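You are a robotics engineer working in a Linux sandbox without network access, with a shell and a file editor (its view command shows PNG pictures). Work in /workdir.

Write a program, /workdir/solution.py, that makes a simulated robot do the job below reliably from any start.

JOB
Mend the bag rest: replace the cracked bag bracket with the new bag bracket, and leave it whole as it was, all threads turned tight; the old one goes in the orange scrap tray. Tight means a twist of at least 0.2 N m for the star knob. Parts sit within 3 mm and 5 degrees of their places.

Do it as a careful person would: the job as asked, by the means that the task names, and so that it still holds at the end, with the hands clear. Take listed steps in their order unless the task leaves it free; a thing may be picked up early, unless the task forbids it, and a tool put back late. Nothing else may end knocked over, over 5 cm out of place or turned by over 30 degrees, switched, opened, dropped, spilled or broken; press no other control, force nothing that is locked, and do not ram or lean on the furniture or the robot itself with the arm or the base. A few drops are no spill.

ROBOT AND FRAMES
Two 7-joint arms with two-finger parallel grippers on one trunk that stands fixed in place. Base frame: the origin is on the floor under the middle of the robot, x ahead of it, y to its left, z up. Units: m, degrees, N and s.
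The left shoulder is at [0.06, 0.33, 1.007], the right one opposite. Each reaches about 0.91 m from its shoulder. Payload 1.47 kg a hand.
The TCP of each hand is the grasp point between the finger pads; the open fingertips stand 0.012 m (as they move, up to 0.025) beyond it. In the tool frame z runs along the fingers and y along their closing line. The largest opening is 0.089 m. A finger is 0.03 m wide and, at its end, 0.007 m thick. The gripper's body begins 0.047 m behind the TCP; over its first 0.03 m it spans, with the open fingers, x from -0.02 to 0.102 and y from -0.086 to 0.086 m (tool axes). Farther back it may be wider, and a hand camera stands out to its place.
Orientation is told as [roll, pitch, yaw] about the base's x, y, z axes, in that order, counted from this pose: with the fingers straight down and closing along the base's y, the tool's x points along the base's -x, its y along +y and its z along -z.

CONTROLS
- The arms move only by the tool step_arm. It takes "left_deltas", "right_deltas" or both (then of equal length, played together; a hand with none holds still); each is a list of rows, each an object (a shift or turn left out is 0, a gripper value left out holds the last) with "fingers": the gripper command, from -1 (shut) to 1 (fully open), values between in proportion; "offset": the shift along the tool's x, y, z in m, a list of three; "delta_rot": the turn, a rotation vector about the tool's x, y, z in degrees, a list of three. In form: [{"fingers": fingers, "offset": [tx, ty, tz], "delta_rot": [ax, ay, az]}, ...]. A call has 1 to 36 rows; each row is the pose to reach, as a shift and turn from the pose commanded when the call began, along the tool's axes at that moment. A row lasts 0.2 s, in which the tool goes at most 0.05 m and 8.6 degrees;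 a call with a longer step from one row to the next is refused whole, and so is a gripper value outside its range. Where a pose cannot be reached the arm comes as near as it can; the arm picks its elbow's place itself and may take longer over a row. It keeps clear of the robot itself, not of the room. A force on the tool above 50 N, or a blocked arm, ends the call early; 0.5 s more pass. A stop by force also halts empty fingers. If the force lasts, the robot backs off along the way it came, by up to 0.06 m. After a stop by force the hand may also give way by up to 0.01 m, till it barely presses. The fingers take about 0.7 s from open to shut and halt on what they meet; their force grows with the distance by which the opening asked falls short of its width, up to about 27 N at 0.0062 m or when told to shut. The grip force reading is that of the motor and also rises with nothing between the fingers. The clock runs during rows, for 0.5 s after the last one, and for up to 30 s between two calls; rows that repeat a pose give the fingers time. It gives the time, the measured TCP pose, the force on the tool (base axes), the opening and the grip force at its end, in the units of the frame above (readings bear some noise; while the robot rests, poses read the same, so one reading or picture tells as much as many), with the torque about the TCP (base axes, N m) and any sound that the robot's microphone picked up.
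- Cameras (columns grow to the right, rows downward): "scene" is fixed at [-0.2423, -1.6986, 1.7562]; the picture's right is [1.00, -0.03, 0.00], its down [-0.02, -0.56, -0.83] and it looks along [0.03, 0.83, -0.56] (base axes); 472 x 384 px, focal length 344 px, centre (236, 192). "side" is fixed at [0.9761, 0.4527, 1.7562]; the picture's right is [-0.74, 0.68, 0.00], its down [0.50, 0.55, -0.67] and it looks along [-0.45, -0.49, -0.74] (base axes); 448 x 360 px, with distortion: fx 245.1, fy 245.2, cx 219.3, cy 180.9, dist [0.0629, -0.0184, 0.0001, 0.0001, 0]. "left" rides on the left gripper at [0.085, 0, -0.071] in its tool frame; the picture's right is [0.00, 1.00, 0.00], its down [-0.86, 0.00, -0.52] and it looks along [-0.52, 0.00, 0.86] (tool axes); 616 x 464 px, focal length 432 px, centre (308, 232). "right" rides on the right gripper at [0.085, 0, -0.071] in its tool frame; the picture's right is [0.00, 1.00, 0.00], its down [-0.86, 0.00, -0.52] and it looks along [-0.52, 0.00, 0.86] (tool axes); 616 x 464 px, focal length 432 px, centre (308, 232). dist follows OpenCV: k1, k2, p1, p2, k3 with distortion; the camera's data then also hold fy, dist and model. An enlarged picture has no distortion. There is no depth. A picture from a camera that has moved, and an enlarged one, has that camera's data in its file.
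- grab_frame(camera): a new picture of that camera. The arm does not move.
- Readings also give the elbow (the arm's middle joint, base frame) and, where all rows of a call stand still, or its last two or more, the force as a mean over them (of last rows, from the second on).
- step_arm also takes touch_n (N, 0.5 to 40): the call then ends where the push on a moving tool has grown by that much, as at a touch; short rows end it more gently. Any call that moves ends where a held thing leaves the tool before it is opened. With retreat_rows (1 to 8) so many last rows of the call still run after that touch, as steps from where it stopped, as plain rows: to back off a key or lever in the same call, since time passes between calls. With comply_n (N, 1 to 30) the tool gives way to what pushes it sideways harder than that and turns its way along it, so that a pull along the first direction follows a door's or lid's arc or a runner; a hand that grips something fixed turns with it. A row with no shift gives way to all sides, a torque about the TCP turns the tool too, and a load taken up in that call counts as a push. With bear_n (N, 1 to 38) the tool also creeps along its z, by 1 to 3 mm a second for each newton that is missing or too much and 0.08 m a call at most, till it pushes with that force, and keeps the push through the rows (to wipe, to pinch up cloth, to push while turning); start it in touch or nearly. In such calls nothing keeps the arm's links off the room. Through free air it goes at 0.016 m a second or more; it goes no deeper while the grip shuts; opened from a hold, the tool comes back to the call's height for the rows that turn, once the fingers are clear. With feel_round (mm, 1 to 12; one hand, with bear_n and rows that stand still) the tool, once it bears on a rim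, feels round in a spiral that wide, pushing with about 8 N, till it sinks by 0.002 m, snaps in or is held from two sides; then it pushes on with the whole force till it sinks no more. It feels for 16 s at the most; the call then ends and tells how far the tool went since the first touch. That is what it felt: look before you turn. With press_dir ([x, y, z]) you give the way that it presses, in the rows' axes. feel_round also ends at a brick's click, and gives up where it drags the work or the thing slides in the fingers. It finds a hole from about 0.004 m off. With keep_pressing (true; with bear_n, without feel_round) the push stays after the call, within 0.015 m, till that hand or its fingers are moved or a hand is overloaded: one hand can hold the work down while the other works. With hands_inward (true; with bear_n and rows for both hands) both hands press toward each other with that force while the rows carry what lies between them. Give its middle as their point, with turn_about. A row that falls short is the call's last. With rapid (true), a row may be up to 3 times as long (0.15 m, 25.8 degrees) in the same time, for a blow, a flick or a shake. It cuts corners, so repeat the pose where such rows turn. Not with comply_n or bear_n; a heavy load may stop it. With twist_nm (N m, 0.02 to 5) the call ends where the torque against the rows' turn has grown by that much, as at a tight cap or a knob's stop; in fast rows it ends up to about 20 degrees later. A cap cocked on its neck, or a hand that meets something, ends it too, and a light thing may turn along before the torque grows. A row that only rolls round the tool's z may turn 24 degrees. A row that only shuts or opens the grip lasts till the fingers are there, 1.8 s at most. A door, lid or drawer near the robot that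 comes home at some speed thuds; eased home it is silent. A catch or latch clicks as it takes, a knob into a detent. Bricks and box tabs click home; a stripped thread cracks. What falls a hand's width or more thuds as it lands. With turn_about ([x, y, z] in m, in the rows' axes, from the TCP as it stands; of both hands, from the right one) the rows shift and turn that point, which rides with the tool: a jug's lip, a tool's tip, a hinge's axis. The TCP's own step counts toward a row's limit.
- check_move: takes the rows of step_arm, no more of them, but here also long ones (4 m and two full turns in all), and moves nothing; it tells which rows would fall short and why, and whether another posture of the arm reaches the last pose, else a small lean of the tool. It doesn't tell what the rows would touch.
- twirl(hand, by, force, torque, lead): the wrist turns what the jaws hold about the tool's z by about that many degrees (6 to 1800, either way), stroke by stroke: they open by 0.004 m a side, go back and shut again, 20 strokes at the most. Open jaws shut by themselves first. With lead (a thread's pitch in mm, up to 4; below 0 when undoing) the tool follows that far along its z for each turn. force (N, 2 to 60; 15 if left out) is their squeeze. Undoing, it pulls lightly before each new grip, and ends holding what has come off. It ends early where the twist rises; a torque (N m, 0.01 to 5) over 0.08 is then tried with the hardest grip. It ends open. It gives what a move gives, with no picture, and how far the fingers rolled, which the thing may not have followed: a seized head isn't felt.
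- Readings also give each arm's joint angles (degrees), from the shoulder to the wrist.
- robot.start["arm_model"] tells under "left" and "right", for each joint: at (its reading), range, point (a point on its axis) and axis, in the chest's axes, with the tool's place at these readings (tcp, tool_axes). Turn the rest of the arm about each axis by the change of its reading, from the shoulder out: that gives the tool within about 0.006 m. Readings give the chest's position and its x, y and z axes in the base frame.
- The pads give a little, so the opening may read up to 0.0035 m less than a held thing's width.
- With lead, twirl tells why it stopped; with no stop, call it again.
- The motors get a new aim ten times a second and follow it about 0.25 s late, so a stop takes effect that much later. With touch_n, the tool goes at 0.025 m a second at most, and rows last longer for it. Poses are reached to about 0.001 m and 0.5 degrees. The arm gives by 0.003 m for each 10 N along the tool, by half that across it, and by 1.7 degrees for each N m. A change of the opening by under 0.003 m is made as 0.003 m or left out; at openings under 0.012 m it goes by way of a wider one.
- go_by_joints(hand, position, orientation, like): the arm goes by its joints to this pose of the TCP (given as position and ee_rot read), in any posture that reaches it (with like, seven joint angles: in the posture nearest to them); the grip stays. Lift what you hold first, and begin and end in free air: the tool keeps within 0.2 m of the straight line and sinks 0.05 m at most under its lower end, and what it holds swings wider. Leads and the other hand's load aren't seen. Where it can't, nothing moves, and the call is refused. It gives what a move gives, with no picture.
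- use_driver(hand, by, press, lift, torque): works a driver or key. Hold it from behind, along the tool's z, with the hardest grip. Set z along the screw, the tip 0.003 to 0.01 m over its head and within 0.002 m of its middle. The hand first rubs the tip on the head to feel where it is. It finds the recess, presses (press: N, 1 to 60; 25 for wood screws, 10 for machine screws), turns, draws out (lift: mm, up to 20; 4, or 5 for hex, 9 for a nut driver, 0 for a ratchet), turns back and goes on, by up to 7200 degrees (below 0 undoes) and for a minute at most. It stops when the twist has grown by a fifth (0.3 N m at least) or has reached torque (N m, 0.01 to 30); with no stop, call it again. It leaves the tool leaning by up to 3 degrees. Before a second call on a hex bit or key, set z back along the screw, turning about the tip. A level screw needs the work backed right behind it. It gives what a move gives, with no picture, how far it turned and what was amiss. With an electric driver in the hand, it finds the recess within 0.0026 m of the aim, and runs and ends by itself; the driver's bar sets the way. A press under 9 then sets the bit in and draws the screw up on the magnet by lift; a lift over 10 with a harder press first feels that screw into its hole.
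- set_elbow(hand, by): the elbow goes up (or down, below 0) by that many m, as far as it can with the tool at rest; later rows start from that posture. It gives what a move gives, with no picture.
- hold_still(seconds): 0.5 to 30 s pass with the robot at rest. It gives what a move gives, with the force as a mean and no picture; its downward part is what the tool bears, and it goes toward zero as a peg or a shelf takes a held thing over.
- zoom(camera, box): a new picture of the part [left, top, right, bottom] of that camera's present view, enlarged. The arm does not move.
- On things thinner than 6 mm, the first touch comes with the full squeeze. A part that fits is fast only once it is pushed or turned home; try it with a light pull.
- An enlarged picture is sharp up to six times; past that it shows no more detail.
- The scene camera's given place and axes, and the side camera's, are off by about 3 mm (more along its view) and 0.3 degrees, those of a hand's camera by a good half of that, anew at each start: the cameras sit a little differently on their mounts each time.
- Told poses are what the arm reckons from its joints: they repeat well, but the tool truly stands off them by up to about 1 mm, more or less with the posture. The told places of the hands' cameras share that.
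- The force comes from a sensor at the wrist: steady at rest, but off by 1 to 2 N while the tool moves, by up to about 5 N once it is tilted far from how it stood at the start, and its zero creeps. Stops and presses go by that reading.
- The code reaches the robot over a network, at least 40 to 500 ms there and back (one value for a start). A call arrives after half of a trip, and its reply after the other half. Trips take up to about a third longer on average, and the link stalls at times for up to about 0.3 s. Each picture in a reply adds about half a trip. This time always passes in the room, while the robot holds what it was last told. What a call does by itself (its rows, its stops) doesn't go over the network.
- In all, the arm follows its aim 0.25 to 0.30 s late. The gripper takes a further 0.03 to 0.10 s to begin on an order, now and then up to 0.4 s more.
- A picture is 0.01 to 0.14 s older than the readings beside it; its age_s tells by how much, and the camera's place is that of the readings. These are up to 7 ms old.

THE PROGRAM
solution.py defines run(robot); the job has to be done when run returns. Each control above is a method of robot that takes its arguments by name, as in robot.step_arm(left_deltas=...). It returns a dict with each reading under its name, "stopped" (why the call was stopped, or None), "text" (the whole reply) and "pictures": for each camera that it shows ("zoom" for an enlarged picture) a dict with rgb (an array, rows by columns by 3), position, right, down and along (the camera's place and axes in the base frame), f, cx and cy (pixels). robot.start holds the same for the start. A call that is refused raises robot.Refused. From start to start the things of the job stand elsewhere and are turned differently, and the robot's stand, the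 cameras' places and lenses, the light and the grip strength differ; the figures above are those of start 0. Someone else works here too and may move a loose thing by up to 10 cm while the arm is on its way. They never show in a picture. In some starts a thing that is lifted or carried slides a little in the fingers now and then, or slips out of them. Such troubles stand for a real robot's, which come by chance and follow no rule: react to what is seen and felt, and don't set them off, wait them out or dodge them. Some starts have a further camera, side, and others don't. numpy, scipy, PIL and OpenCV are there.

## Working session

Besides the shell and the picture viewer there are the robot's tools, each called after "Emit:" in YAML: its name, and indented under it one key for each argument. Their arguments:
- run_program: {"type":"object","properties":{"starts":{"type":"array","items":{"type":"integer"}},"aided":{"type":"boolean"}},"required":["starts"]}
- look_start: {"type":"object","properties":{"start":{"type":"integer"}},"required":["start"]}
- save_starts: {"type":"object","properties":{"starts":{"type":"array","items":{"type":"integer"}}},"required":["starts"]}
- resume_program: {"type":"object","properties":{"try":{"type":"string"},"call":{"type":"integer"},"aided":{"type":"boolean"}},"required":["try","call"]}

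Start 0 reads:
t: 0.0
left_position: [0.4503, 0.2134, 1.013]
left_ee_rot: [0.0, 0.0, -0.1]
left_ft_force: [0.0, 0.0, 0.0]
left_torque: [0.0, 0.0, 0.0]
left_gripper_width: 0.0889
left_grip_force: 0.1
left_joint angles: [76.9, -23.7, -51.9, 122.8, -19.3, 73.2, -146.8]
left_elbow: [0.08, 0.425, 1.288]
right_position: [0.4248, -0.1835, 1.07]
right_ee_rot: [0.0, -0.1, 0.0]
right_ft_force: [0.0, 0.0, 0.0]
right_torque: [0.0, 0.0, 0.0]
right_gripper_width: 0.0889
right_grip_force: 0.1
right_joint angles: [82.6, -27.8, -47.9, 116.3, -20.4, 83.6, -139.3]
right_elbow: [0.0851, -0.4402, 1.283]
chest position: [0.0, -0.0, 1.007]
chest axes: [[1.0, -0.0004, 0.0], [0.0004, 1.0, 0.0], [0.0, 0.0, 1.0]]
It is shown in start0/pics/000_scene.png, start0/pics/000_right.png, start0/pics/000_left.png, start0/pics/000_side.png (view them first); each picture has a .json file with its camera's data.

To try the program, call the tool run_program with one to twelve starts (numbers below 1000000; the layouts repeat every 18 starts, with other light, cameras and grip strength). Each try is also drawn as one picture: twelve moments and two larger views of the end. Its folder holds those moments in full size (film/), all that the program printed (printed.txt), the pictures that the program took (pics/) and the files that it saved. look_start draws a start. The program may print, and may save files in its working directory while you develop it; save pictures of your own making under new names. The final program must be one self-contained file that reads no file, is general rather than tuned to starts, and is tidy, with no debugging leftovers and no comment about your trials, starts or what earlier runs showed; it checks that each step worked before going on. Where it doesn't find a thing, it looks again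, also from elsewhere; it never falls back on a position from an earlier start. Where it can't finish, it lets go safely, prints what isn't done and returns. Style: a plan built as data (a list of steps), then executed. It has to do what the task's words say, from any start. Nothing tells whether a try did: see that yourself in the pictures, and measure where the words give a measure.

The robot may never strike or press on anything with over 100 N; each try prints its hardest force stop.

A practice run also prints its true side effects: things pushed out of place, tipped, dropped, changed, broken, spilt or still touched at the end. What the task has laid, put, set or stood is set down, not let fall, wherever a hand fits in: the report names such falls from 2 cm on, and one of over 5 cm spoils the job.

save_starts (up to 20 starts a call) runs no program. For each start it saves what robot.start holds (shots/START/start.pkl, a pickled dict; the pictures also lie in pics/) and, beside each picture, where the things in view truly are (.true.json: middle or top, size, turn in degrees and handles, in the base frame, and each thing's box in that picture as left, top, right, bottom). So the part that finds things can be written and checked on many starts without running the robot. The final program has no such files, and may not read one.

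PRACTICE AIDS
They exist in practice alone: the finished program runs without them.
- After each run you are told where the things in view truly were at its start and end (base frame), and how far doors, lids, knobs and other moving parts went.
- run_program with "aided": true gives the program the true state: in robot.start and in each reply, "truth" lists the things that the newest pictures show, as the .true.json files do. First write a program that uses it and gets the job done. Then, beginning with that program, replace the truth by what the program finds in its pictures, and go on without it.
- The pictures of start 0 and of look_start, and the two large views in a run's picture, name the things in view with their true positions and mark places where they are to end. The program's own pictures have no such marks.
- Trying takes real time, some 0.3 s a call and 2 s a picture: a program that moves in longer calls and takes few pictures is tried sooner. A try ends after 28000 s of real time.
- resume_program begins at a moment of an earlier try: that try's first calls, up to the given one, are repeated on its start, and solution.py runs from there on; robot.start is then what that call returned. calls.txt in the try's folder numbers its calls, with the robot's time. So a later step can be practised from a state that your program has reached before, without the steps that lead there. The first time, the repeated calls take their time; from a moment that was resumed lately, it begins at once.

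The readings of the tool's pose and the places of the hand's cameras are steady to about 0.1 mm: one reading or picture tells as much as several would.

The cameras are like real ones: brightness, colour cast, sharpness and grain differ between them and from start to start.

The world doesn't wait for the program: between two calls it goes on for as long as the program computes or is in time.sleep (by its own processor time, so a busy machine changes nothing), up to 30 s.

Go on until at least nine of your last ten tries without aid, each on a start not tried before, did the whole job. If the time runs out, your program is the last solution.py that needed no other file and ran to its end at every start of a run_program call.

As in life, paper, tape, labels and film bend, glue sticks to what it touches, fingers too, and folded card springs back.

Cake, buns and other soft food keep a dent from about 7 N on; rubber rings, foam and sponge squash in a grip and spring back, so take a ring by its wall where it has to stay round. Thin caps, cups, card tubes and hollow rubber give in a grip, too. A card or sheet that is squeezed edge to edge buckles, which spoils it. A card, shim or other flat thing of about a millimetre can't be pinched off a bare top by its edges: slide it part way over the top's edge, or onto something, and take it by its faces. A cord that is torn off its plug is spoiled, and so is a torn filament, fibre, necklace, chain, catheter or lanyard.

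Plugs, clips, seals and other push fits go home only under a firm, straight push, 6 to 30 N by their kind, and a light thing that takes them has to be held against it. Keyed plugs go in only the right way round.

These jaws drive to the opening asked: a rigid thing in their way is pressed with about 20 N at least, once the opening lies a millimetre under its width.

```bash
cd /workdir && ls -laR . | head -60 && for f in start0/pics/*.json; do echo $f; cat $f; echo; done; nproc; free -g
```

```text
.:
total 16
drwxr-xr-x  4 agent agent 4096 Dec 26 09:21 .
drwxr-xr-x 22 root  root  4096 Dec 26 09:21 ..
drwxr-xr-x  2 agent agent 4096 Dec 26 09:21 pics
drwxr-xr-x  3 agent agent 4096 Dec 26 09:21 start0

./pics:
total 8
drwxr-xr-x 2 agent agent 4096 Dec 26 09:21 .
drwxr-xr-x 4 agent agent 4096 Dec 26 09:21 ..

./start0:
total 12
drwxr-xr-x 3 agent agent 4096 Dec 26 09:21 .
drwxr-xr-x 4 agent agent 4096 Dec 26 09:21 ..
drwxr-xr-x 2 agent agent 4096 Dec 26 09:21 pics

./start0/pics:
total 1248
drwxr-xr-x 2 agent agent   4096 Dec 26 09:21 .
drwxr-xr-x 3 agent agent   4096 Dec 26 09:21 ..
-rw-r--r-- 1 agent agent    196 Jan  1  1970 000_left.json
-rw-r--r-- 1 agent agent 309808 Jan  1  1970 000_left.png
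-rw-r--r-- 1 agent agent    196 Jan  1  1970 000_right.json
-rw-r--r-- 1 agent agent 356267 Jan  1  1970 000_right.png
-rw-r--r-- 1 agent agent    199 Jan  1  1970 000_scene.json
-rw-r--r-- 1 agent agent 306613 Jan  1  1970 000_scene.png
-rw-r--r-- 1 agent agent    276 Jan  1  1970 000_side.json
-rw-r--r-- 1 agent agent 277198 Jan  1  1970 000_side.png
start0/pics/000_left.json
{"position": [0.3645, 0.2133, 1.0839], "right": [0.0017, 1.0, -0.0009], "down": [0.8551, -0.001, 0.5183], "along": [0.5183, -0.0016, -0.8551], "f": 431.6, "cx": 308.0, "cy": 232.0, "age_s": 0.032}
start0/pics/000_right.json
{"position": [0.3404, -0.1826, 1.1409], "right": [0.0015, 1.0, -0.0001], "down": [0.8549, -0.0012, 0.519], "along": [0.519, -0.0009, -0.8549], "f": 431.6, "cx": 308.0, "cy": 232.0, "age_s": 0.036}
start0/pics/000_scene.json
{"position": [-0.2423, -1.6986, 1.7562], "right": [0.9995, -0.033, 0.0], "down": [-0.0186, -0.5635, -0.8259], "along": [0.0272, 0.8255, -0.5638], "f": 343.7, "cx": 236.0, "cy": 192.0, "age_s": 0.035}
start0/pics/000_side.json
{"position": [0.9761, 0.4527, 1.7562], "right": [-0.7371, 0.6758, 0.0], "down": [0.5013, 0.5467, -0.6707], "along": [-0.4533, -0.4943, -0.7417], "f": 245.1, "cx": 219.3, "cy": 180.9, "fy": 245.2, "dist": [0.0629, -0.0184, 0.0001, 0.0001, 0], "model": "radial", "age_s": 0.044}
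2
               total        used        free      shared  buff/cache   available
Mem:               3           0           3           0           0           3
Swap:              0           0           0
```

View /workdir/start0/pics/000_scene.png

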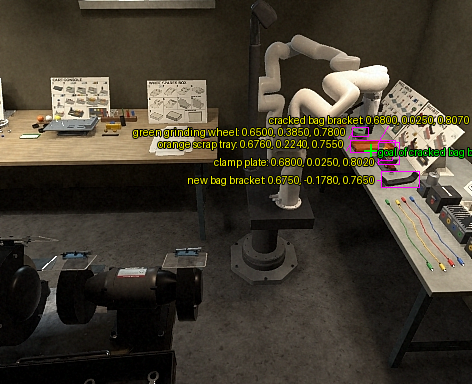

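View /workdir/start0/pics/000_right.png

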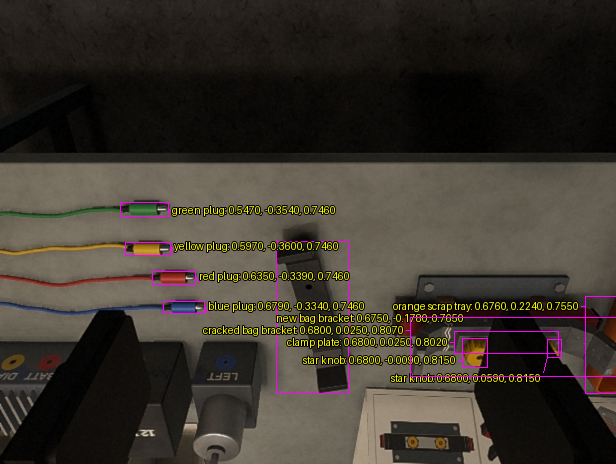

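View /workdir/start0/pics/000_left.png

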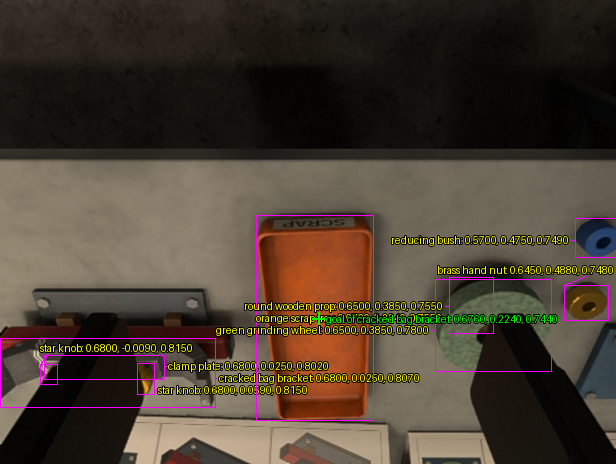

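View /workdir/start0/pics/000_side.png

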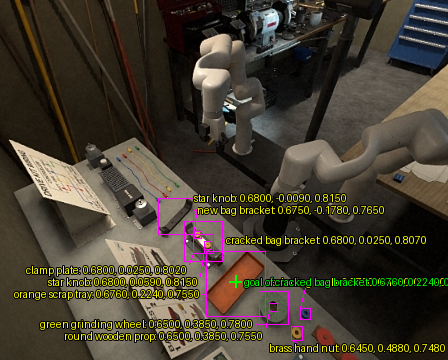

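Emit:
save_starts:
  starts: [0,1,2,3,4,5,6,7,8,9,10,11,12,13,14,15,16,17]

```text
shots/0: start.pkl, pics/000_scene.true.json, pics/000_right.true.json, pics/000_left.true.json, pics/000_side.true.json
shots/1: start.pkl, pics/000_scene.true.json, pics/000_right.true.json, pics/000_left.true.json, pics/000_side.true.json
shots/2: start.pkl, pics/000_scene.true.json, pics/000_right.true.json, pics/000_left.true.json, pics/000_side.true.json
shots/3: start.pkl, pics/000_scene.true.json, pics/000_right.true.json, pics/000_left.true.json, pics/000_side.true.json
shots/4: start.pkl, pics/000_scene.true.json, pics/000_right.true.json, pics/000_left.true.json, pics/000_side.true.json
shots/5: start.pkl, pics/000_scene.true.json, pics/000_right.true.json, pics/000_left.true.json, pics/000_side.true.json
shots/6: start.pkl, pics/000_scene.true.json, pics/000_right.true.json, pics/000_left.true.json, pics/000_side.true.json
shots/7: start.pkl, pics/000_scene.true.json, pics/000_right.true.json, pics/000_left.true.json, pics/000_side.true.json
shots/8: start.pkl, pics/000_scene.true.json, pics/000_right.true.json, pics/000_left.true.json, pics/000_side.true.json
shots/9: start.pkl, pics/000_scene.true.json, pics/000_right.true.json, pics/000_left.true.json, pics/000_side.true.json
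shots/10: start.pkl, pics/000_scene.true.json, pics/000_right.true.json, pics/000_left.true.json, pics/000_side.true.json
shots/11: start.pkl, pics/000_scene.true.json, pics/000_right.true.json, pics/000_left.true.json, pics/000_side.true.json
shots/12: start.pkl, pics/000_scene.true.json, pics/000_right.true.json, pics/000_left.true.json, pics/000_side.true.json
shots/13: start.pkl, pics/000_scene.true.json, pics/000_right.true.json, pics/000_left.true.json, pics/000_side.true.json
shots/14: start.pkl, pics/000_scene.true.json, pics/000_right.true.json, pics/000_left.true.json, pics/000_side.true.json
shots/15: start.pkl, pics/000_scene.true.json, pics/000_right.true.json, pics/000_left.true.json, pics/000_side.true.json
shots/16: start.pkl, pics/000_scene.true.json, pics/000_right.true.json, pics/000_left.true.json, pics/000_side.true.json
shots/17: start.pkl, pics/000_scene.true.json, pics/000_right.true.json, pics/000_left.true.json, pics/000_side.true.json
```

```bash
cd /workdir && ls shots/0 shots/0/pics; cat shots/0/pics/000_right.true.json; echo; cat shots/0/pics/000_left.true.json; echo;  cat shots/0/pics/000_side.true.json; python3 -c "
import pickle
d=pickle.load(open('shots/0/start.pkl','rb'))
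for k,v in d.items():
    if k=='pictures':
        for c,p in v.items(): print(c,{a:(b.shape if hasattr(b,'shape') and a=='rgb' else b) for a,b in p.items()})
    else: print(k,repr(v))
"; python3 --version; python3 -c "import cv2,scipy,numpy;print(cv2.__version__,scipy.__version__,numpy.__version__)"; pip list 2>/dev/null
```

```text
shots/0:
pics
start.pkl

shots/0/pics:
000_left.json
000_left.png
000_left.true.json
000_right.json
000_right.png
000_right.true.json
000_scene.json
000_scene.png
000_scene.true.json
000_side.json
000_side.png
000_side.true.json
{"time_s": 0.0, "things": [{"name": "new bag bracket", "centre": [0.675, -0.178, 0.765], "size": [0.208, 0.036, 0.05], "yaw": 13.0, "tilt": 0, "foot_top_z": [0.74, 0.79], "box": [276, 241, 348, 393]}, {"name": "clamp plate", "centre": [0.68, 0.025, 0.802], "size": [0.104, 0.024, 0.008], "yaw": -90.0, "tilt": 0, "foot_top_z": [0.798, 0.806], "box": [454, 331, 558, 353]}, {"name": "star knob", "centre": [0.68, 0.059, 0.815], "size": [0.026, 0.026, 0.018], "yaw": -90.0, "tilt": 0, "foot_top_z": [0.806, 0.824], "box": [547, 339, 561, 357]}, {"name": "star knob", "centre": [0.68, -0.009, 0.815], "size": [0.026, 0.026, 0.018], "yaw": -90.0, "tilt": 0, "foot_top_z": [0.806, 0.824], "box": [462, 338, 487, 367]}, {"name": "cracked bag bracket", "centre": [0.68, 0.025, 0.807], "size": [0.208, 0.036, 0.05], "yaw": -90.0, "tilt": 0, "foot_top_z": [0.782, 0.832], "box": [410, 317, 616, 376]}, {"name": "scrap", "top": [0.676, 0.224, 0.744], "size": [0.244, 0.094], "yaw": 3.0}, {"name": "orange scrap tray", "centre": [0.676, 0.224, 0.755], "size": [0.25, 0.1, 0.03], "yaw": 3.0, "tilt": 0, "foot_top_z": [0.74, 0.77], "box": [585, 296, 616, 393]}, {"name": "green grinding wheel", "centre": [0.65, 0.385, 0.78], "size": [0.1, 0.1, 0.02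], "yaw": -90.0, "tilt": 0, "foot_top_z": [0.77, 0.79]}, {"name": "round wooden prop", "centre": [0.65, 0.385, 0.755], "size": [0.058, 0.058, 0.03], "yaw": -90.0, "tilt": 0, "foot_top_z": [0.74, 0.77]}, {"name": "green plug", "centre": [0.547, -0.354, 0.746], "size": [0.014, 0.014, 0.048], "yaw": 0.0, "tilt": 90, "foot_top_z": [0.737, 0.756], "box": [120, 202, 168, 216]}, {"name": "reducing bush", "centre": [0.57, 0.475, 0.749], "size": [0.031, 0.031, 0.019], "yaw": -90.0, "tilt": 0, "foot_top_z": [0.74, 0.759]}, {"name": "yellow plug", "centre": [0.597, -0.36, 0.746], "size": [0.014, 0.014, 0.048], "yaw": 180.0, "tilt": 90, "foot_top_z": [0.737, 0.756], "box": [125, 242, 170, 255]}, {"name": "red plug", "centre": [0.635, -0.339, 0.746], "size": [0.014, 0.014, 0.048], "yaw": 0.0, "tilt": 90, "foot_top_z": [0.737, 0.756], "box": [152, 271, 195, 284]}, {"name": "brass hand nut", "centre": [0.645, 0.488, 0.748], "size": [0.035, 0.035, 0.017], "yaw": -90.0, "tilt": 0, "foot_top_z": [0.74, 0.757]}, {"name": "blue plug", "centre": [0.679, -0.334, 0.746], "size": [0.014, 0.014, 0.048], "yaw": 0.0, "tilt": 90, "foot_top_z": [0.737, 0.756], "box": [163, 301, 204, 313]}]}
{"time_s": 0.0, "things": [{"name": "new bag bracket", "centre": [0.675, -0.178, 0.765], "size": [0.208, 0.036, 0.05], "yaw": 13.0, "tilt": 0, "foot_top_z": [0.74, 0.79]}, {"name": "clamp plate", "centre": [0.68, 0.025, 0.802], "size": [0.104, 0.024, 0.008], "yaw": -90.0, "tilt": 0, "foot_top_z": [0.798, 0.806], "box": [44, 355, 164, 379]}, {"name": "star knob", "centre": [0.68, 0.059, 0.815], "size": [0.026, 0.026, 0.018], "yaw": -90.0, "tilt": 0, "foot_top_z": [0.806, 0.824], "box": [137, 363, 154, 394]}, {"name": "star knob", "centre": [0.68, -0.009, 0.815], "size": [0.026, 0.026, 0.018], "yaw": -90.0, "tilt":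 0, "foot_top_z": [0.806, 0.824], "box": [40, 364, 57, 384]}, {"name": "cracked bag bracket", "centre": [0.68, 0.025, 0.807], "size": [0.208, 0.036, 0.05], "yaw": -90.0, "tilt": 0, "foot_top_z": [0.782, 0.832], "box": [0, 338, 215, 407]}, {"name": "scrap", "top": [0.676, 0.224, 0.744], "size": [0.244, 0.094], "yaw": 3.0}, {"name": "orange scrap tray", "centre": [0.676, 0.224, 0.755], "size": [0.25, 0.1, 0.03], "yaw": 3.0, "tilt": 0, "foot_top_z": [0.74, 0.77], "box": [256, 215, 373, 420]}, {"name": "green grinding wheel", "centre": [0.65, 0.385, 0.78], "size": [0.1, 0.1, 0.02], "yaw": -90.0, "tilt": 0, "foot_top_z": [0.77, 0.79], "box": [435, 279, 551, 371]}, {"name": "round wooden prop", "centre": [0.65, 0.385, 0.755], "size": [0.058, 0.058, 0.03], "yaw": -90.0, "tilt": 0, "foot_top_z": [0.74, 0.77], "box": [449, 277, 493, 333]}, {"name": "green plug", "centre": [0.547, -0.354, 0.746], "size": [0.014, 0.014, 0.048], "yaw": 0.0, "tilt": 90, "foot_top_z": [0.737, 0.756]}, {"name": "reducing bush", "centre": [0.57, 0.475, 0.749], "size": [0.031, 0.031, 0.019], "yaw": -90.0, "tilt": 0, "foot_top_z": [0.74, 0.759], "box": [575, 218, 616, 257]}, {"name": "yellow plug", "centre": [0.597, -0.36, 0.746], "size": [0.014, 0.014, 0.048], "yaw": 180.0, "tilt": 90, "foot_top_z": [0.737, 0.756]}, {"name": "red plug", "centre": [0.635, -0.339, 0.746], "size": [0.014, 0.014, 0.048], "yaw": 0.0, "tilt": 90, "foot_top_z": [0.737, 0.756]}, {"name": "brass hand nut", "centre": [0.645, 0.488, 0.748], "size": [0.035, 0.035, 0.017], "yaw": -90.0, "tilt": 0, "foot_top_z": [0.74, 0.757], "box": [564, 285, 608, 320]}, {"name": "blue plug", "centre": [0.679, -0.334, 0.746], "size": [0.014, 0.014, 0.048], "yaw": 0.0, "tilt": 90, "foot_top_z": [0.737, 0.756]}]}
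{"time_s": 0.0, "things": [{"name": "new bag bracket", "centre": [0.675, -0.178, 0.765], "size": [0.208, 0.036, 0.05], "yaw": 13.0, "tilt": 0, "foot_top_z": [0.74, 0.79], "box": [158, 198, 193, 234]}, {"name": "clamp plate", "centre": [0.68, 0.025, 0.802], "size": [0.104, 0.024, 0.008], "yaw": -90.0, "tilt": 0, "foot_top_z": [0.798, 0.806], "box": [193, 234, 213, 253]}, {"name": "star knob", "centre": [0.68, 0.059, 0.815], "size": [0.026, 0.026, 0.018], "yaw": -90.0, "tilt": 0, "foot_top_z": [0.806, 0.824], "box": [204, 241, 211, 249]}, {"name": "star knob", "centre": [0.68, -0.009, 0.815], "size": [0.026, 0.026, 0.018], "yaw": -90.0, "tilt": 0, "foot_top_z": [0.806, 0.824], "box": [194, 231, 201, 238]}, {"name": "cracked bag bracket", "centre": [0.68, 0.025, 0.807], "size": [0.208, 0.036, 0.05], "yaw": -90.0, "tilt": 0, "foot_top_z": [0.782, 0.832], "box": [184, 221, 222, 261]}, {"name": "scrap", "top": [0.676, 0.224, 0.744], "size": [0.244, 0.094], "yaw": 3.0}, {"name": "orange scrap tray", "centre": [0.676, 0.224, 0.755], "size": [0.25, 0.1, 0.03], "yaw": 3.0, "tilt": 0, "foot_top_z": [0.74, 0.77], "box": [206, 251, 265, 316]}, {"name": "green grinding wheel", "centre": [0.65, 0.385, 0.78], "size": [0.1, 0.1, 0.02], "yaw": -90.0, "tilt": 0, "foot_top_z": [0.77, 0.79], "box": [259, 291, 288, 324]}, {"name": "round wooden prop", "centre": [0.65, 0.385, 0.755], "size": [0.058, 0.058, 0.03], "yaw": -90.0, "tilt": 0, "foot_top_z": [0.74, 0.77], "box": [269, 303, 277, 311]}, {"name": "green plug", "centre": [0.547, -0.354, 0.746], "size": [0.014, 0.014, 0.048], "yaw": 0.0, "tilt": 90, "foot_top_z": [0.737, 0.756]}, {"name": "reducing bush", "centre": [0.57, 0.475, 0.749], "size": [0.031, 0.031, 0.019], "yaw": -90.0, "tilt": 0, "foot_top_z": [0.74, 0.759], "box": [300, 308,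 310, 319]}, {"name": "yellow plug", "centre": [0.597, -0.36, 0.746], "size": [0.014, 0.014, 0.048], "yaw": 180.0, "tilt": 90, "foot_top_z": [0.737, 0.756]}, {"name": "red plug", "centre": [0.635, -0.339, 0.746], "size": [0.014, 0.014, 0.048], "yaw": 0.0, "tilt": 90, "foot_top_z": [0.737, 0.756]}, {"name": "brass hand nut", "centre": [0.645, 0.488, 0.748], "size": [0.035, 0.035, 0.017], "yaw": -90.0, "tilt": 0, "foot_top_z": [0.74, 0.757], "box": [291, 326, 302, 340]}, {"name": "blue plug", "centre": [0.679, -0.334, 0.746], "size": [0.014, 0.014, 0.048], "yaw": 0.0, "tilt": 90, "foot_top_z": [0.737, 0.756]}]}stopped None
text 't: 0.0\nleft_position: [0.4503, 0.2134, 1.013]\nleft_ee_rot: [0.0, 0.0, -0.1]\nleft_ft_force: [0.0, 0.0, 0.0]\nleft_torque: [0.0, 0.0, 0.0]\nleft_gripper_width: 0.0889\nleft_grip_force: 0.1\nleft_joint angles: [76.9, -23.7, -51.9, 122.8, -19.3, 73.2, -146.8]\nleft_elbow: [0.08, 0.425, 1.288]\nright_position: [0.4248, -0.1835, 1.07]\nright_ee_rot: [0.0, -0.1, 0.0]\nright_ft_force: [0.0, 0.0, 0.0]\nright_torque: [0.0, 0.0, 0.0]\nright_gripper_width: 0.0889\nright_grip_force: 0.1\nright_joint angles: [82.6, -27.8, -47.9, 116.3, -20.4, 83.6, -139.3]\nright_elbow: [0.0851, -0.4402, 1.283]\nchest position: [0.0, -0.0, 1.007]\nchest axes: [[1.0, -0.0004, 0.0], [0.0004, 1.0, 0.0], [0.0, 0.0, 1.0]]'
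t 0.0
left_position [0.4503, 0.2134, 1.013]
left_ee_rot [0.0, 0.0, -0.1]
left_ft_force [0.0, 0.0, 0.0]
left_torque [0.0, 0.0, 0.0]
left_gripper_width 0.0889
left_grip_force 0.1
left_joint angles [76.9, -23.7, -51.9, 122.8, -19.3, 73.2, -146.8]
left_elbow [0.08, 0.425, 1.288]
right_position [0.4248, -0.1835, 1.07]
right_ee_rot [0.0, -0.1, 0.0]
right_ft_force [0.0, 0.0, 0.0]
right_torque [0.0, 0.0, 0.0]
right_gripper_width 0.0889
right_grip_force 0.1
right_joint angles [82.6, -27.8, -47.9, 116.3, -20.4, 83.6, -139.3]
right_elbow [0.0851, -0.4402, 1.283]
chest position [0.0, -0.0, 1.007]
chest axes [[1.0, -0.0004, 0.0], [0.0004, 1.0, 0.0], [0.0, 0.0, 1.0]]
scene {'position': array([-0.2423, -1.6986,  1.7562]), 'right': array([ 0.9995, -0.033 ,  0.    ]), 'down': array([-0.0186, -0.5635, -0.8259]), 'along': array([ 0.0272,  0.8255, -0.5638]), 'f': 343.7, 'cx': 236.0, 'cy': 192.0, 'age_s': 0.035, 'rgb': (384, 472, 3)}
right {'position': array([ 0.3404, -0.1826,  1.1409]), 'right': array([ 1.5e-03,  1.0e+00, -1.0e-04]), 'down': array([ 0.8549, -0.0012,  0.519 ]), 'along': array([ 0.519 , -0.0009, -0.8549]), 'f': 431.6, 'cx': 308.0, 'cy': 232.0, 'age_s': 0.036, 'rgb': (464, 616, 3)}
left {'position': array([0.3645, 0.2133, 1.0839]), 'right': array([ 1.7e-03,  1.0e+00, -9.0e-04]), 'down': array([ 0.8551, -0.001 ,  0.5183]), 'along': array([ 0.5183, -0.0016, -0.8551]), 'f': 431.6, 'cx': 308.0, 'cy': 232.0, 'age_s': 0.032, 'rgb': (464, 616, 3)}
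side {'position': array([0.9761, 0.4527, 1.7562]), 'right': array([-0.7371,  0.6758,  0.    ]), 'down': array([ 0.5013,  0.5467, -0.6707]), 'along': array([-0.4533, -0.4943, -0.7417]), 'f': 245.1, 'cx': 219.3, 'cy': 180.9, 'fy': 245.2, 'dist': array([ 0.0629, -0.0184,  0.0001,  0.0001,  0.    ]), 'model': 'radial', 'age_s': 0.044, 'rgb': (360, 448, 3)}
arm_model {'left': {'at': [76.86, -23.67, -51.88, 122.82, -19.27, 73.21, -146.84], 'range': [[-175.0, 175.0], [-116.0, 118.0], [-175.0, 175.0], [-3.0, 181.0], [-175.0, 175.0], [-95.0, 178.0], [-175.0, 175.0]], 'point': [[0.06, 0.33, 0.0], [0.06, 0.33, 0.0], [0.0333, 0.4445, 0.2684], [0.0802, 0.425, 0.2814], [0.3863, 0.2553, 0.2527], [0.3863, 0.2553, 0.2527], [0.45, 0.2137, 0.1558]], 'axis': [[0.0, 0.0, -1.0], [0.9738, 0.2274, 0.0], [0.0913, -0.3909, -0.9159], [0.4374, 0.842, -0.3158], [-0.8013, 0.5243, 0.2882], [0.5476, 0.8368, 0.0003], [-0.0007, 0.0002, 1.0]], 'slides': [False, False, False, False, False, False, False], 'tcp': [0.4501, 0.2136, 0.006], 'tool_axes': [[-1.0, 0.0006, -0.0007], [0.0006, 1.0, -0.0002], [0.0007, -0.0002, -1.0]]}, 'right': {'at': [82.64, -27.82, -47.86, 116.3, -20.4, 83.56, -139.31], 'range': [[-175.0, 175.0], [-116.0, 118.0], [-175.0, 175.0], [-3.0, 181.0], [-175.0, 175.0], [-95.0, 178.0], [-175.0, 175.0]], 'point': [[0.06, -0.33, 0.0], [0.06, -0.33, 0.0], [0.0425, -0.4656, 0.2591], [0.0851, -0.4397, 0.2756], [0.367, -0.2331, 0.3097], [0.367, -0.2331, 0.3097], [0.4247, -0.1836, 0.2128]], 'axis': [[0.0, 0.0, 1.0], [-0.9918, 0.128, 0.0], [-0.0598, -0.4629, 0.8844], [-0.5815, 0.7363, 0.3461], [0.7538, 0.6476, -0.111], [-0.6517, 0.7585, -0.0005], [0.0011, 0.0003, -1.0]], 'slides': [False, False, False, False, False, False, False], 'tcp': [0.4249, -0.1835, 0.063], 'tool_axes': [[-1.0, 0.0005, -0.0011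], [0.0005, 1.0, 0.0003], [0.0011, 0.0003, -1.0]]}}
Python 3.13.15
4.12.0 1.16.1 2.3.5
```

```bash
cd /workdir && cat > tab.py <<'E'
import json,glob,pickle,sys
for s in map(int,sys.argv[1:]):
    d=pickle.load(open(f'shots/{s}/start.pkl','rb'))
    print('==',s,list(d['pictures']),d['left_position'],d['left_ee_rot'],d['right_position'],d['right_ee_rot'],d['chest position'],d['pictures']['left']['f'],d['pictures']['left']['rgb'].shape, d['pictures']['left'].get('dist'))
    seen={}
    for f in glob.glob(f'shots/{s}/pics/*.true.json'):
        for t in json.load(open(f))['things']:
            seen[(t['name'],tuple(t.get('centre',t.get('top'))))]=t
    oth=[]
    for (n,c),t in sorted(seen.items()):
        if any(k in n for k in ['bag','clamp plate','star','scrap tray']):
            print('   ',n,c,t['size'],t['yaw'])
        else: oth.append(f"{n}{c[:2]}")
    print('      others:',', '.join(oth))
E
python3 tab.py $(seq 0 17)
```

```text
== 0 ['scene', 'right', 'left', 'side'] [0.4503, 0.2134, 1.013] [0.0, 0.0, -0.1] [0.4248, -0.1835, 1.07] [0.0, -0.1, 0.0] [0.0, -0.0, 1.007] 431.6 (464, 616, 3) None
    clamp plate (0.68, 0.025, 0.802) [0.104, 0.024, 0.008] -90.0
    cracked bag bracket (0.68, 0.025, 0.807) [0.208, 0.036, 0.05] -90.0
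    new bag bracket (0.675, -0.178, 0.765) [0.208, 0.036, 0.05] 13.0
    orange scrap tray (0.676, 0.224, 0.755) [0.25, 0.1, 0.03] 3.0
    star knob (0.68, -0.009, 0.815) [0.026, 0.026, 0.018] -90.0
    star knob (0.68, 0.059, 0.815) [0.026, 0.026, 0.018] -90.0
      others: blue plug(0.679, -0.334), brass hand nut(0.645, 0.488), green grinding wheel(0.65, 0.385), green plug(0.547, -0.354), red plug(0.635, -0.339), reducing bush(0.57, 0.475), round wooden prop(0.65, 0.385), scrap(0.676, 0.224), yellow plug(0.597, -0.36)
== 1 ['scene', 'right', 'left', 'side'] [0.3849, 0.0722, 1.1172] [0.0, 0.0, -0.1] [0.4678, -0.2479, 1.0186] [0.0, -0.1, -0.1] [0.0001, -0.0, 1.007] 431.6 (464, 616, 3) None
    clamp plate (0.73, -0.125, 0.802) [0.104, 0.024, 0.008] -90.0
    cracked bag bracket (0.73, -0.125, 0.807) [0.208, 0.036, 0.05] -90.0
    new bag bracket (0.705, -0.345, 0.765) [0.208, 0.036, 0.05] 168.0
    star knob (0.73, -0.159, 0.815) [0.026, 0.026, 0.018] -90.0
    star knob (0.73, -0.091, 0.815) [0.026, 0.026, 0.018] -90.0
      others: blue plug(0.729, -0.484), green plug(0.597, -0.504), red plug(0.685, -0.489), scrap(0.71, 0.066), yellow plug(0.646, -0.511)
== 2 ['scene', 'right', 'left', 'side'] [0.4289, 0.1745, 1.0552] [0.0, 0.0, 0.0] [0.4116, -0.2096, 1.0553] [0.3, 0.0, -0.2] [-0.0002, 0.0, 1.0071] 431.6 (464, 616, 3) None
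    clamp plate (0.68, -0.075, 0.802) [0.104, 0.024, 0.008] -90.0
    cracked bag bracket (0.68, -0.075, 0.807) [0.208, 0.036, 0.05] -90.0
    new bag bracket (0.692, -0.284, 0.765) [0.208, 0.036, 0.05] -178.0
    orange scrap tray (0.689, 0.139, 0.755) [0.25, 0.1, 0.03] 9.0
    star knob (0.68, -0.109, 0.815) [0.026, 0.026, 0.018] -90.0
    star knob (0.68, -0.041, 0.815) [0.026, 0.026, 0.018] -90.0
      others: brass hand nut(0.645, 0.388), green grinding wheel(0.65, 0.285), green plug(0.547, -0.454), paper blotter(0.585, 0.46), red plug(0.635, -0.439), reducing bush(0.57, 0.375), round wooden prop(0.65, 0.285), scrap(0.689, 0.139), yellow plug(0.596, -0.46)
== 3 ['scene', 'right', 'left', 'side'] [0.432, 0.1651, 1.0628] [0.0, 0.1, 0.0] [0.3664, -0.1384, 1.1061] [0.0, 0.0, 0.0] [-0.0, -0.0001, 1.0071] 431.6 (464, 616, 3) None
    clamp plate (0.68, -0.025, 0.802) [0.104, 0.024, 0.008] -90.0
    cracked bag bracket (0.68, -0.025, 0.807) [0.208, 0.036, 0.05] -90.0
    new bag bracket (0.579, -0.096, 0.765) [0.208, 0.036, 0.05] 103.0
    orange scrap tray (0.657, 0.181, 0.755) [0.25, 0.1, 0.03] 17.0
    star knob (0.68, -0.059, 0.815) [0.026, 0.026, 0.018] -90.0
    star knob (0.68, 0.009, 0.815) [0.026, 0.026, 0.018] -90.0
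      others: green grinding wheel(0.65, 0.335), reducing bush(0.57, 0.425), round wooden prop(0.65, 0.335), scrap(0.657, 0.181)
== 4 ['scene', 'right', 'left', 'side'] [0.4488, 0.1117, 1.0166] [0.0, 0.0, -0.2] [0.4291, -0.2675, 1.0164] [0.0, 0.0, -0.1] [-0.0001, 0.0002, 1.0069] 431.6 (464, 616, 3) None
    clamp plate (0.68, -0.075, 0.802) [0.104, 0.024, 0.008] -90.0
    cracked bag bracket (0.68, -0.075, 0.807) [0.208, 0.036, 0.05] -90.0
    new bag bracket (0.577, -0.07, 0.765) [0.208, 0.036, 0.05] 100.0
    orange scrap tray (0.662, 0.114, 0.755) [0.25, 0.1, 0.03] 5.0
    star knob (0.68, -0.109, 0.815) [0.026, 0.026, 0.018] -90.0
    star knob (0.68, -0.041, 0.815) [0.026, 0.026, 0.018] -90.0
      others: blue plug(0.679, -0.434), brass hand nut(0.645, 0.388), green grinding wheel(0.65, 0.285), green plug(0.547, -0.454), red plug(0.635, -0.439), reducing bush(0.57, 0.375), round wooden prop(0.65, 0.285), scrap(0.662, 0.114), yellow plug(0.596, -0.46)
== 5 ['scene', 'right', 'left', 'side'] [0.4524, 0.0978, 1.0224] [0.0, 0.0, -0.1] [0.418, -0.2589, 1.1185] [0.1, 0.0, -0.2] [0.0001, -0.0001, 1.0069] 431.6 (464, 616, 3) None
    clamp plate (0.68, -0.075, 0.802) [0.104, 0.024, 0.008] -90.0
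    cracked bag bracket (0.68, -0.075, 0.807) [0.208, 0.036, 0.05] -90.0
    new bag bracket (0.621, -0.288, 0.765) [0.208, 0.036, 0.05] -35.0
    orange scrap tray (0.681, 0.121, 0.755) [0.25, 0.1, 0.03] 5.0
    star knob (0.68, -0.109, 0.815) [0.026, 0.026, 0.018] -90.0
    star knob (0.68, -0.041, 0.815) [0.026, 0.026, 0.018] -90.0
      others: brass hand nut(0.645, 0.388), green grinding wheel(0.65, 0.285), green plug(0.547, -0.454), reducing bush(0.57, 0.375), round wooden prop(0.65, 0.285), scrap(0.681, 0.121)
== 6 ['scene', 'right', 'left', 'side'] [0.4211, 0.192, 1.0521] [0.0, 0.0, 0.1] [0.3726, -0.1202, 1.1129] [0.1, 0.0, -0.1] [-0.0, -0.0003, 1.007] 431.6 (464, 616, 3) None
    clamp plate (0.68, -0.025, 0.802) [0.104, 0.024, 0.008] -90.0
    cracked bag bracket (0.68, -0.025, 0.807) [0.208, 0.036, 0.05] -90.0
    new bag bracket (0.572, -0.061, 0.765) [0.208, 0.036, 0.05] -110.0
    orange scrap tray (0.666, 0.2, 0.755) [0.25, 0.1, 0.03] 2.0
    star knob (0.68, -0.059, 0.815) [0.026, 0.026, 0.018] -90.0
    star knob (0.68, 0.009, 0.815) [0.026, 0.026, 0.018] -90.0
      others: brass hand nut(0.645, 0.438), green grinding wheel(0.65, 0.335), reducing bush(0.57, 0.425), round wooden prop(0.65, 0.335), scrap(0.666, 0.2)
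== 7 ['scene', 'right', 'left', 'side'] [0.3733, 0.1179, 1.0818] [0.0, 0.0, -0.1] [0.3851, -0.2562, 1.0683] [-0.1, 0.0, 0.1] [0.0, 0.0002, 1.007] 431.6 (464, 616, 3) None
    clamp plate (0.68, -0.075, 0.802) [0.104, 0.024, 0.008] -90.0
    cracked bag bracket (0.68, -0.075, 0.807) [0.208, 0.036, 0.05] -90.0
    new bag bracket (0.701, -0.28, 0.765) [0.208, 0.036, 0.05] -12.0
    orange scrap tray (0.674, 0.13, 0.755) [0.25, 0.1, 0.03] -15.0
    star knob (0.68, -0.109, 0.815) [0.026, 0.026, 0.018] -90.0
    star knob (0.68, -0.041, 0.815) [0.026, 0.026, 0.018] -90.0
      others: green grinding wheel(0.65, 0.285), green plug(0.547, -0.454), red plug(0.635, -0.439), scrap(0.674, 0.13), yellow plug(0.596, -0.46)
== 8 ['scene', 'right', 'left', 'side'] [0.4505, 0.1066, 1.0501] [0.0, 0.0, 0.0] [0.4728, -0.3515, 1.0314] [-0.1, 0.0, -0.1] [-0.0, 0.0001, 1.0069] 431.6 (464, 616, 3) None
    clamp plate (0.68, -0.125, 0.802) [0.104, 0.024, 0.008] -90.0
    cracked bag bracket (0.68, -0.125, 0.807) [0.208, 0.036, 0.05] -90.0
    new bag bracket (0.654, -0.329, 0.765) [0.208, 0.036, 0.05] -17.0
    orange scrap tray (0.708, 0.092, 0.755) [0.25, 0.1, 0.03] -8.0
    star knob (0.68, -0.159, 0.815) [0.026, 0.026, 0.018] -90.0
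    star knob (0.68, -0.091, 0.815) [0.026, 0.026, 0.018] -90.0
      others: blue plug(0.679, -0.484), brass hand nut(0.645, 0.338), green grinding wheel(0.65, 0.235), green plug(0.547, -0.504), paper blotter(0.585, 0.41), red plug(0.635, -0.489), reducing bush(0.57, 0.325), round wooden prop(0.65, 0.235), scrap(0.708, 0.092), yellow plug(0.596, -0.51)
== 9 ['scene', 'right', 'left', 'side'] [0.4556, 0.0821, 1.0511] [0.0, 0.0, 0.0] [0.5531, -0.3324, 1.0251] [0.0, -0.1, -0.1] [-0.0, 0.0, 1.0072] 431.6 (464, 616, 3) None
    clamp plate (0.73, -0.125, 0.802) [0.104, 0.024, 0.008] -90.0
    cracked bag bracket (0.73, -0.125, 0.807) [0.208, 0.036, 0.05] -90.0
    new bag bracket (0.624, -0.158, 0.765) [0.208, 0.036, 0.05] -99.0
    orange scrap tray (0.704, 0.092, 0.755) [0.25, 0.1, 0.03] -6.0
    star knob (0.73, -0.159, 0.815) [0.026, 0.026, 0.018] -90.0
    star knob (0.73, -0.091, 0.815) [0.026, 0.026, 0.018] -90.0
      others: blue plug(0.729, -0.484), green grinding wheel(0.7, 0.235), green plug(0.597, -0.504), red plug(0.685, -0.489), reducing bush(0.62, 0.325), round wooden prop(0.7, 0.235), scrap(0.704, 0.092), yellow plug(0.646, -0.511)
== 10 ['scene', 'right', 'left', 'side'] [0.4312, 0.1683, 1.0271] [0.0, 0.0, 0.1] [0.42, -0.1951, 1.0632] [0.0, -0.1, -0.1] [0.0001, 0.0, 1.0071] 431.6 (464, 616, 3) None
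    clamp plate (0.68, -0.075, 0.802) [0.104, 0.024, 0.008] -90.0
    cracked bag bracket (0.68, -0.075, 0.807) [0.208, 0.036, 0.05] -90.0
    new bag bracket (0.665, -0.306, 0.765) [0.208, 0.036, 0.05] 10.0
    orange scrap tray (0.713, 0.123, 0.755) [0.25, 0.1, 0.03] -6.0
    star knob (0.68, -0.109, 0.815) [0.026, 0.026, 0.018] -90.0
    star knob (0.68, -0.041, 0.815) [0.026, 0.026, 0.018] -90.0
      others: brass hand nut(0.645, 0.388), green grinding wheel(0.65, 0.285), green plug(0.547, -0.454), paper blotter(0.585, 0.46), reducing bush(0.57, 0.375), round wooden prop(0.65, 0.285), scrap(0.713, 0.123), yellow plug(0.596, -0.46)
== 11 ['scene', 'right', 'left', 'side'] [0.3833, 0.0797, 1.1141] [0.0, 0.0, 0.0] [0.3975, -0.2368, 1.0604] [-0.1, 0.0, -0.1] [0.0001, 0.0, 1.007] 431.6 (464, 616, 3) None
    clamp plate (0.68, -0.075, 0.802) [0.104, 0.024, 0.008] -90.0
    cracked bag bracket (0.68, -0.075, 0.807) [0.208, 0.036, 0.05] -90.0
    new bag bracket (0.646, -0.316, 0.765) [0.208, 0.036, 0.05] 141.0
    star knob (0.68, -0.109, 0.815) [0.026, 0.026, 0.018] -90.0
    star knob (0.68, -0.041, 0.815) [0.026, 0.026, 0.018] -90.0
      others: green plug(0.547, -0.454), red plug(0.635, -0.439), scrap(0.728, 0.161), yellow plug(0.596, -0.46)
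== 12 ['scene', 'right', 'left', 'side'] [0.3748, 0.1131, 1.0885] [0.0, 0.0, 0.0] [0.4368, -0.1527, 1.032] [0.0, 0.0, 0.0] [-0.0, 0.0, 1.007] 431.6 (464, 616, 3) None
    clamp plate (0.68, -0.025, 0.802) [0.104, 0.024, 0.008] -90.0
    cracked bag bracket (0.68, -0.025, 0.807) [0.208, 0.036, 0.05] -90.0
    new bag bracket (0.575, -0.097, 0.765) [0.208, 0.036, 0.05] -74.0
    star knob (0.68, -0.059, 0.815) [0.026, 0.026, 0.018] -90.0
    star knob (0.68, 0.009, 0.815) [0.026, 0.026, 0.018] -90.0
      others: blue plug(0.679, -0.384), green plug(0.547, -0.404), red plug(0.635, -0.389), scrap(0.669, 0.162), yellow plug(0.597, -0.41)
== 13 ['scene', 'right', 'left', 'side'] [0.3773, 0.1035, 1.0927] [0.1, 0.1, -0.1] [0.3822, -0.2609, 1.057] [-0.1, -0.1, 0.0] [0.0001, 0.0001, 1.0071] 431.6 (464, 616, 3) None
    clamp plate (0.68, -0.075, 0.802) [0.104, 0.024, 0.008] -90.0
    cracked bag bracket (0.68, -0.075, 0.807) [0.208, 0.036, 0.05] -90.0
    new bag bracket (0.655, -0.249, 0.765) [0.208, 0.036, 0.05] -170.0
    orange scrap tray (0.66, 0.146, 0.755) [0.25, 0.1, 0.03] 4.0
    star knob (0.68, -0.109, 0.815) [0.026, 0.026, 0.018] -90.0
    star knob (0.68, -0.041, 0.815) [0.026, 0.026, 0.018] -90.0
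      others: green plug(0.547, -0.454), red plug(0.635, -0.439), scrap(0.66, 0.146), yellow plug(0.596, -0.46)
== 14 ['scene', 'right', 'left', 'side'] [0.3878, 0.0548, 1.0675] [0.0, 0.0, 0.0] [0.4595, -0.2734, 1.0149] [0.0, 0.0, -0.1] [-0.0001, -0.0001, 1.007] 431.6 (464, 616, 3) None
    clamp plate (0.68, -0.125, 0.802) [0.104, 0.024, 0.008] -90.0
    cracked bag bracket (0.68, -0.125, 0.807) [0.208, 0.036, 0.05] -90.0
    new bag bracket (0.602, -0.263, 0.765) [0.208, 0.036, 0.05] -82.0
    star knob (0.68, -0.159, 0.815) [0.026, 0.026, 0.018] -90.0
    star knob (0.68, -0.091, 0.815) [0.026, 0.026, 0.018] -90.0
      others: blue plug(0.679, -0.484), green grinding wheel(0.65, 0.235), green plug(0.547, -0.504), red plug(0.635, -0.489), round wooden prop(0.65, 0.235), scrap(0.742, 0.063), yellow plug(0.596, -0.51)
== 15 ['scene', 'right', 'left', 'side'] [0.415, 0.2048, 1.0175] [0.0, 0.0, 0.0] [0.3783, -0.1019, 1.076] [0.0, 0.0, -0.1] [0.0, -0.0002, 1.0071] 431.6 (464, 616, 3) None
    clamp plate (0.68, 0.025, 0.802) [0.104, 0.024, 0.008] -90.0
    cracked bag bracket (0.68, 0.025, 0.807) [0.208, 0.036, 0.05] -90.0
    new bag bracket (0.794, -0.039, 0.765) [0.208, 0.036, 0.05] -101.0
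    orange scrap tray (0.68, 0.228, 0.755) [0.25, 0.1, 0.03] -6.0
    star knob (0.68, -0.009, 0.815) [0.026, 0.026, 0.018] -90.0
    star knob (0.68, 0.059, 0.815) [0.026, 0.026, 0.018] -90.0
      others: green grinding wheel(0.65, 0.385), green plug(0.547, -0.354), reducing bush(0.57, 0.475), round wooden prop(0.65, 0.385), scrap(0.68, 0.228)
== 16 ['scene', 'right', 'left', 'side'] [0.4469, 0.12, 1.0455] [0.0, 0.0, -0.1] [0.3992, -0.2346, 1.0974] [0.0, 0.0, -0.1] [0.0002, -0.0001, 1.0069] 431.6 (464, 616, 3) None
    clamp plate (0.68, -0.075, 0.802) [0.104, 0.024, 0.008] -90.0
    cracked bag bracket (0.68, -0.075, 0.807) [0.208, 0.036, 0.05] -90.0
    new bag bracket (0.575, -0.249, 0.765) [0.208, 0.036, 0.05] 92.0
    orange scrap tray (0.676, 0.109, 0.755) [0.25, 0.1, 0.03] -5.0
    star knob (0.68, -0.109, 0.815) [0.026, 0.026, 0.018] -90.0
    star knob (0.68, -0.041, 0.815) [0.026, 0.026, 0.018] -90.0
      others: brass hand nut(0.645, 0.388), green grinding wheel(0.65, 0.285), green plug(0.547, -0.454), reducing bush(0.57, 0.375), round wooden prop(0.65, 0.285), scrap(0.676, 0.109)
== 17 ['scene', 'right', 'left', 'side'] [0.3723, 0.1215, 1.1077] [0.0, 0.0, 0.0] [0.4334, -0.1618, 1.024] [0.1, 0.0, 0.0] [-0.0001, -0.0001, 1.007] 431.6 (464, 616, 3) None
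    clamp plate (0.68, -0.025, 0.802) [0.104, 0.024, 0.008] -90.0
    cracked bag bracket (0.68, -0.025, 0.807) [0.208, 0.036, 0.05] -90.0
    new bag bracket (0.795, -0.087, 0.765) [0.208, 0.036, 0.05] 92.0
    star knob (0.68, -0.059, 0.815) [0.026, 0.026, 0.018] -90.0
    star knob (0.68, 0.009, 0.815) [0.026, 0.026, 0.018] -90.0
      others: green plug(0.547, -0.404), red plug(0.635, -0.389), scrap(0.684, 0.187), yellow plug(0.597, -0.41)
```

```bash
cd /workdir && cat > mont.py <<'E'
import sys,cv2,numpy as np
def mont(files,cols,out,w=616,h=464):
    ims=[]
    for f in files:
        im=cv2.imread(f)
        if im is None: im=np.zeros((h,w,3),np.uint8)
        s=min(w/im.shape[1],h/im.shape[0]); im=cv2.resize(im,None,fx=s,fy=s,interpolation=cv2.INTER_AREA if s<1 else cv2.INTER_CUBIC)
        c=np.zeros((h,w,3),np.uint8); c[:im.shape[0],:im.shape[1]]=im[:h,:w]
        cv2.putText(c,'/'.join(f.split('/')[-3:]).replace('pics/',''),(4,14),0,0.5,(0,255,255),1)
        ims.append(c)
    while len(ims)%cols: ims.append(np.zeros((h,w,3),np.uint8))
    cv2.imwrite(out,np.vstack([np.hstack(ims[i:i+cols]) for i in range(0,len(ims),cols)]))
if __name__=='__main__':
    out,cols,w,h=sys.argv[1],int(sys.argv[2]),int(sys.argv[3]),int(sys.argv[4])
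    mont(sys.argv[5:],cols,out,w,h)
E
python3 mont.py pics/m1.png 4 500 377 $(for s in 0 1 2 3 4 5; do echo shots/$s/pics/000_right.png shots/$s/pics/000_left.png; done)
```

```text
(no output)
```

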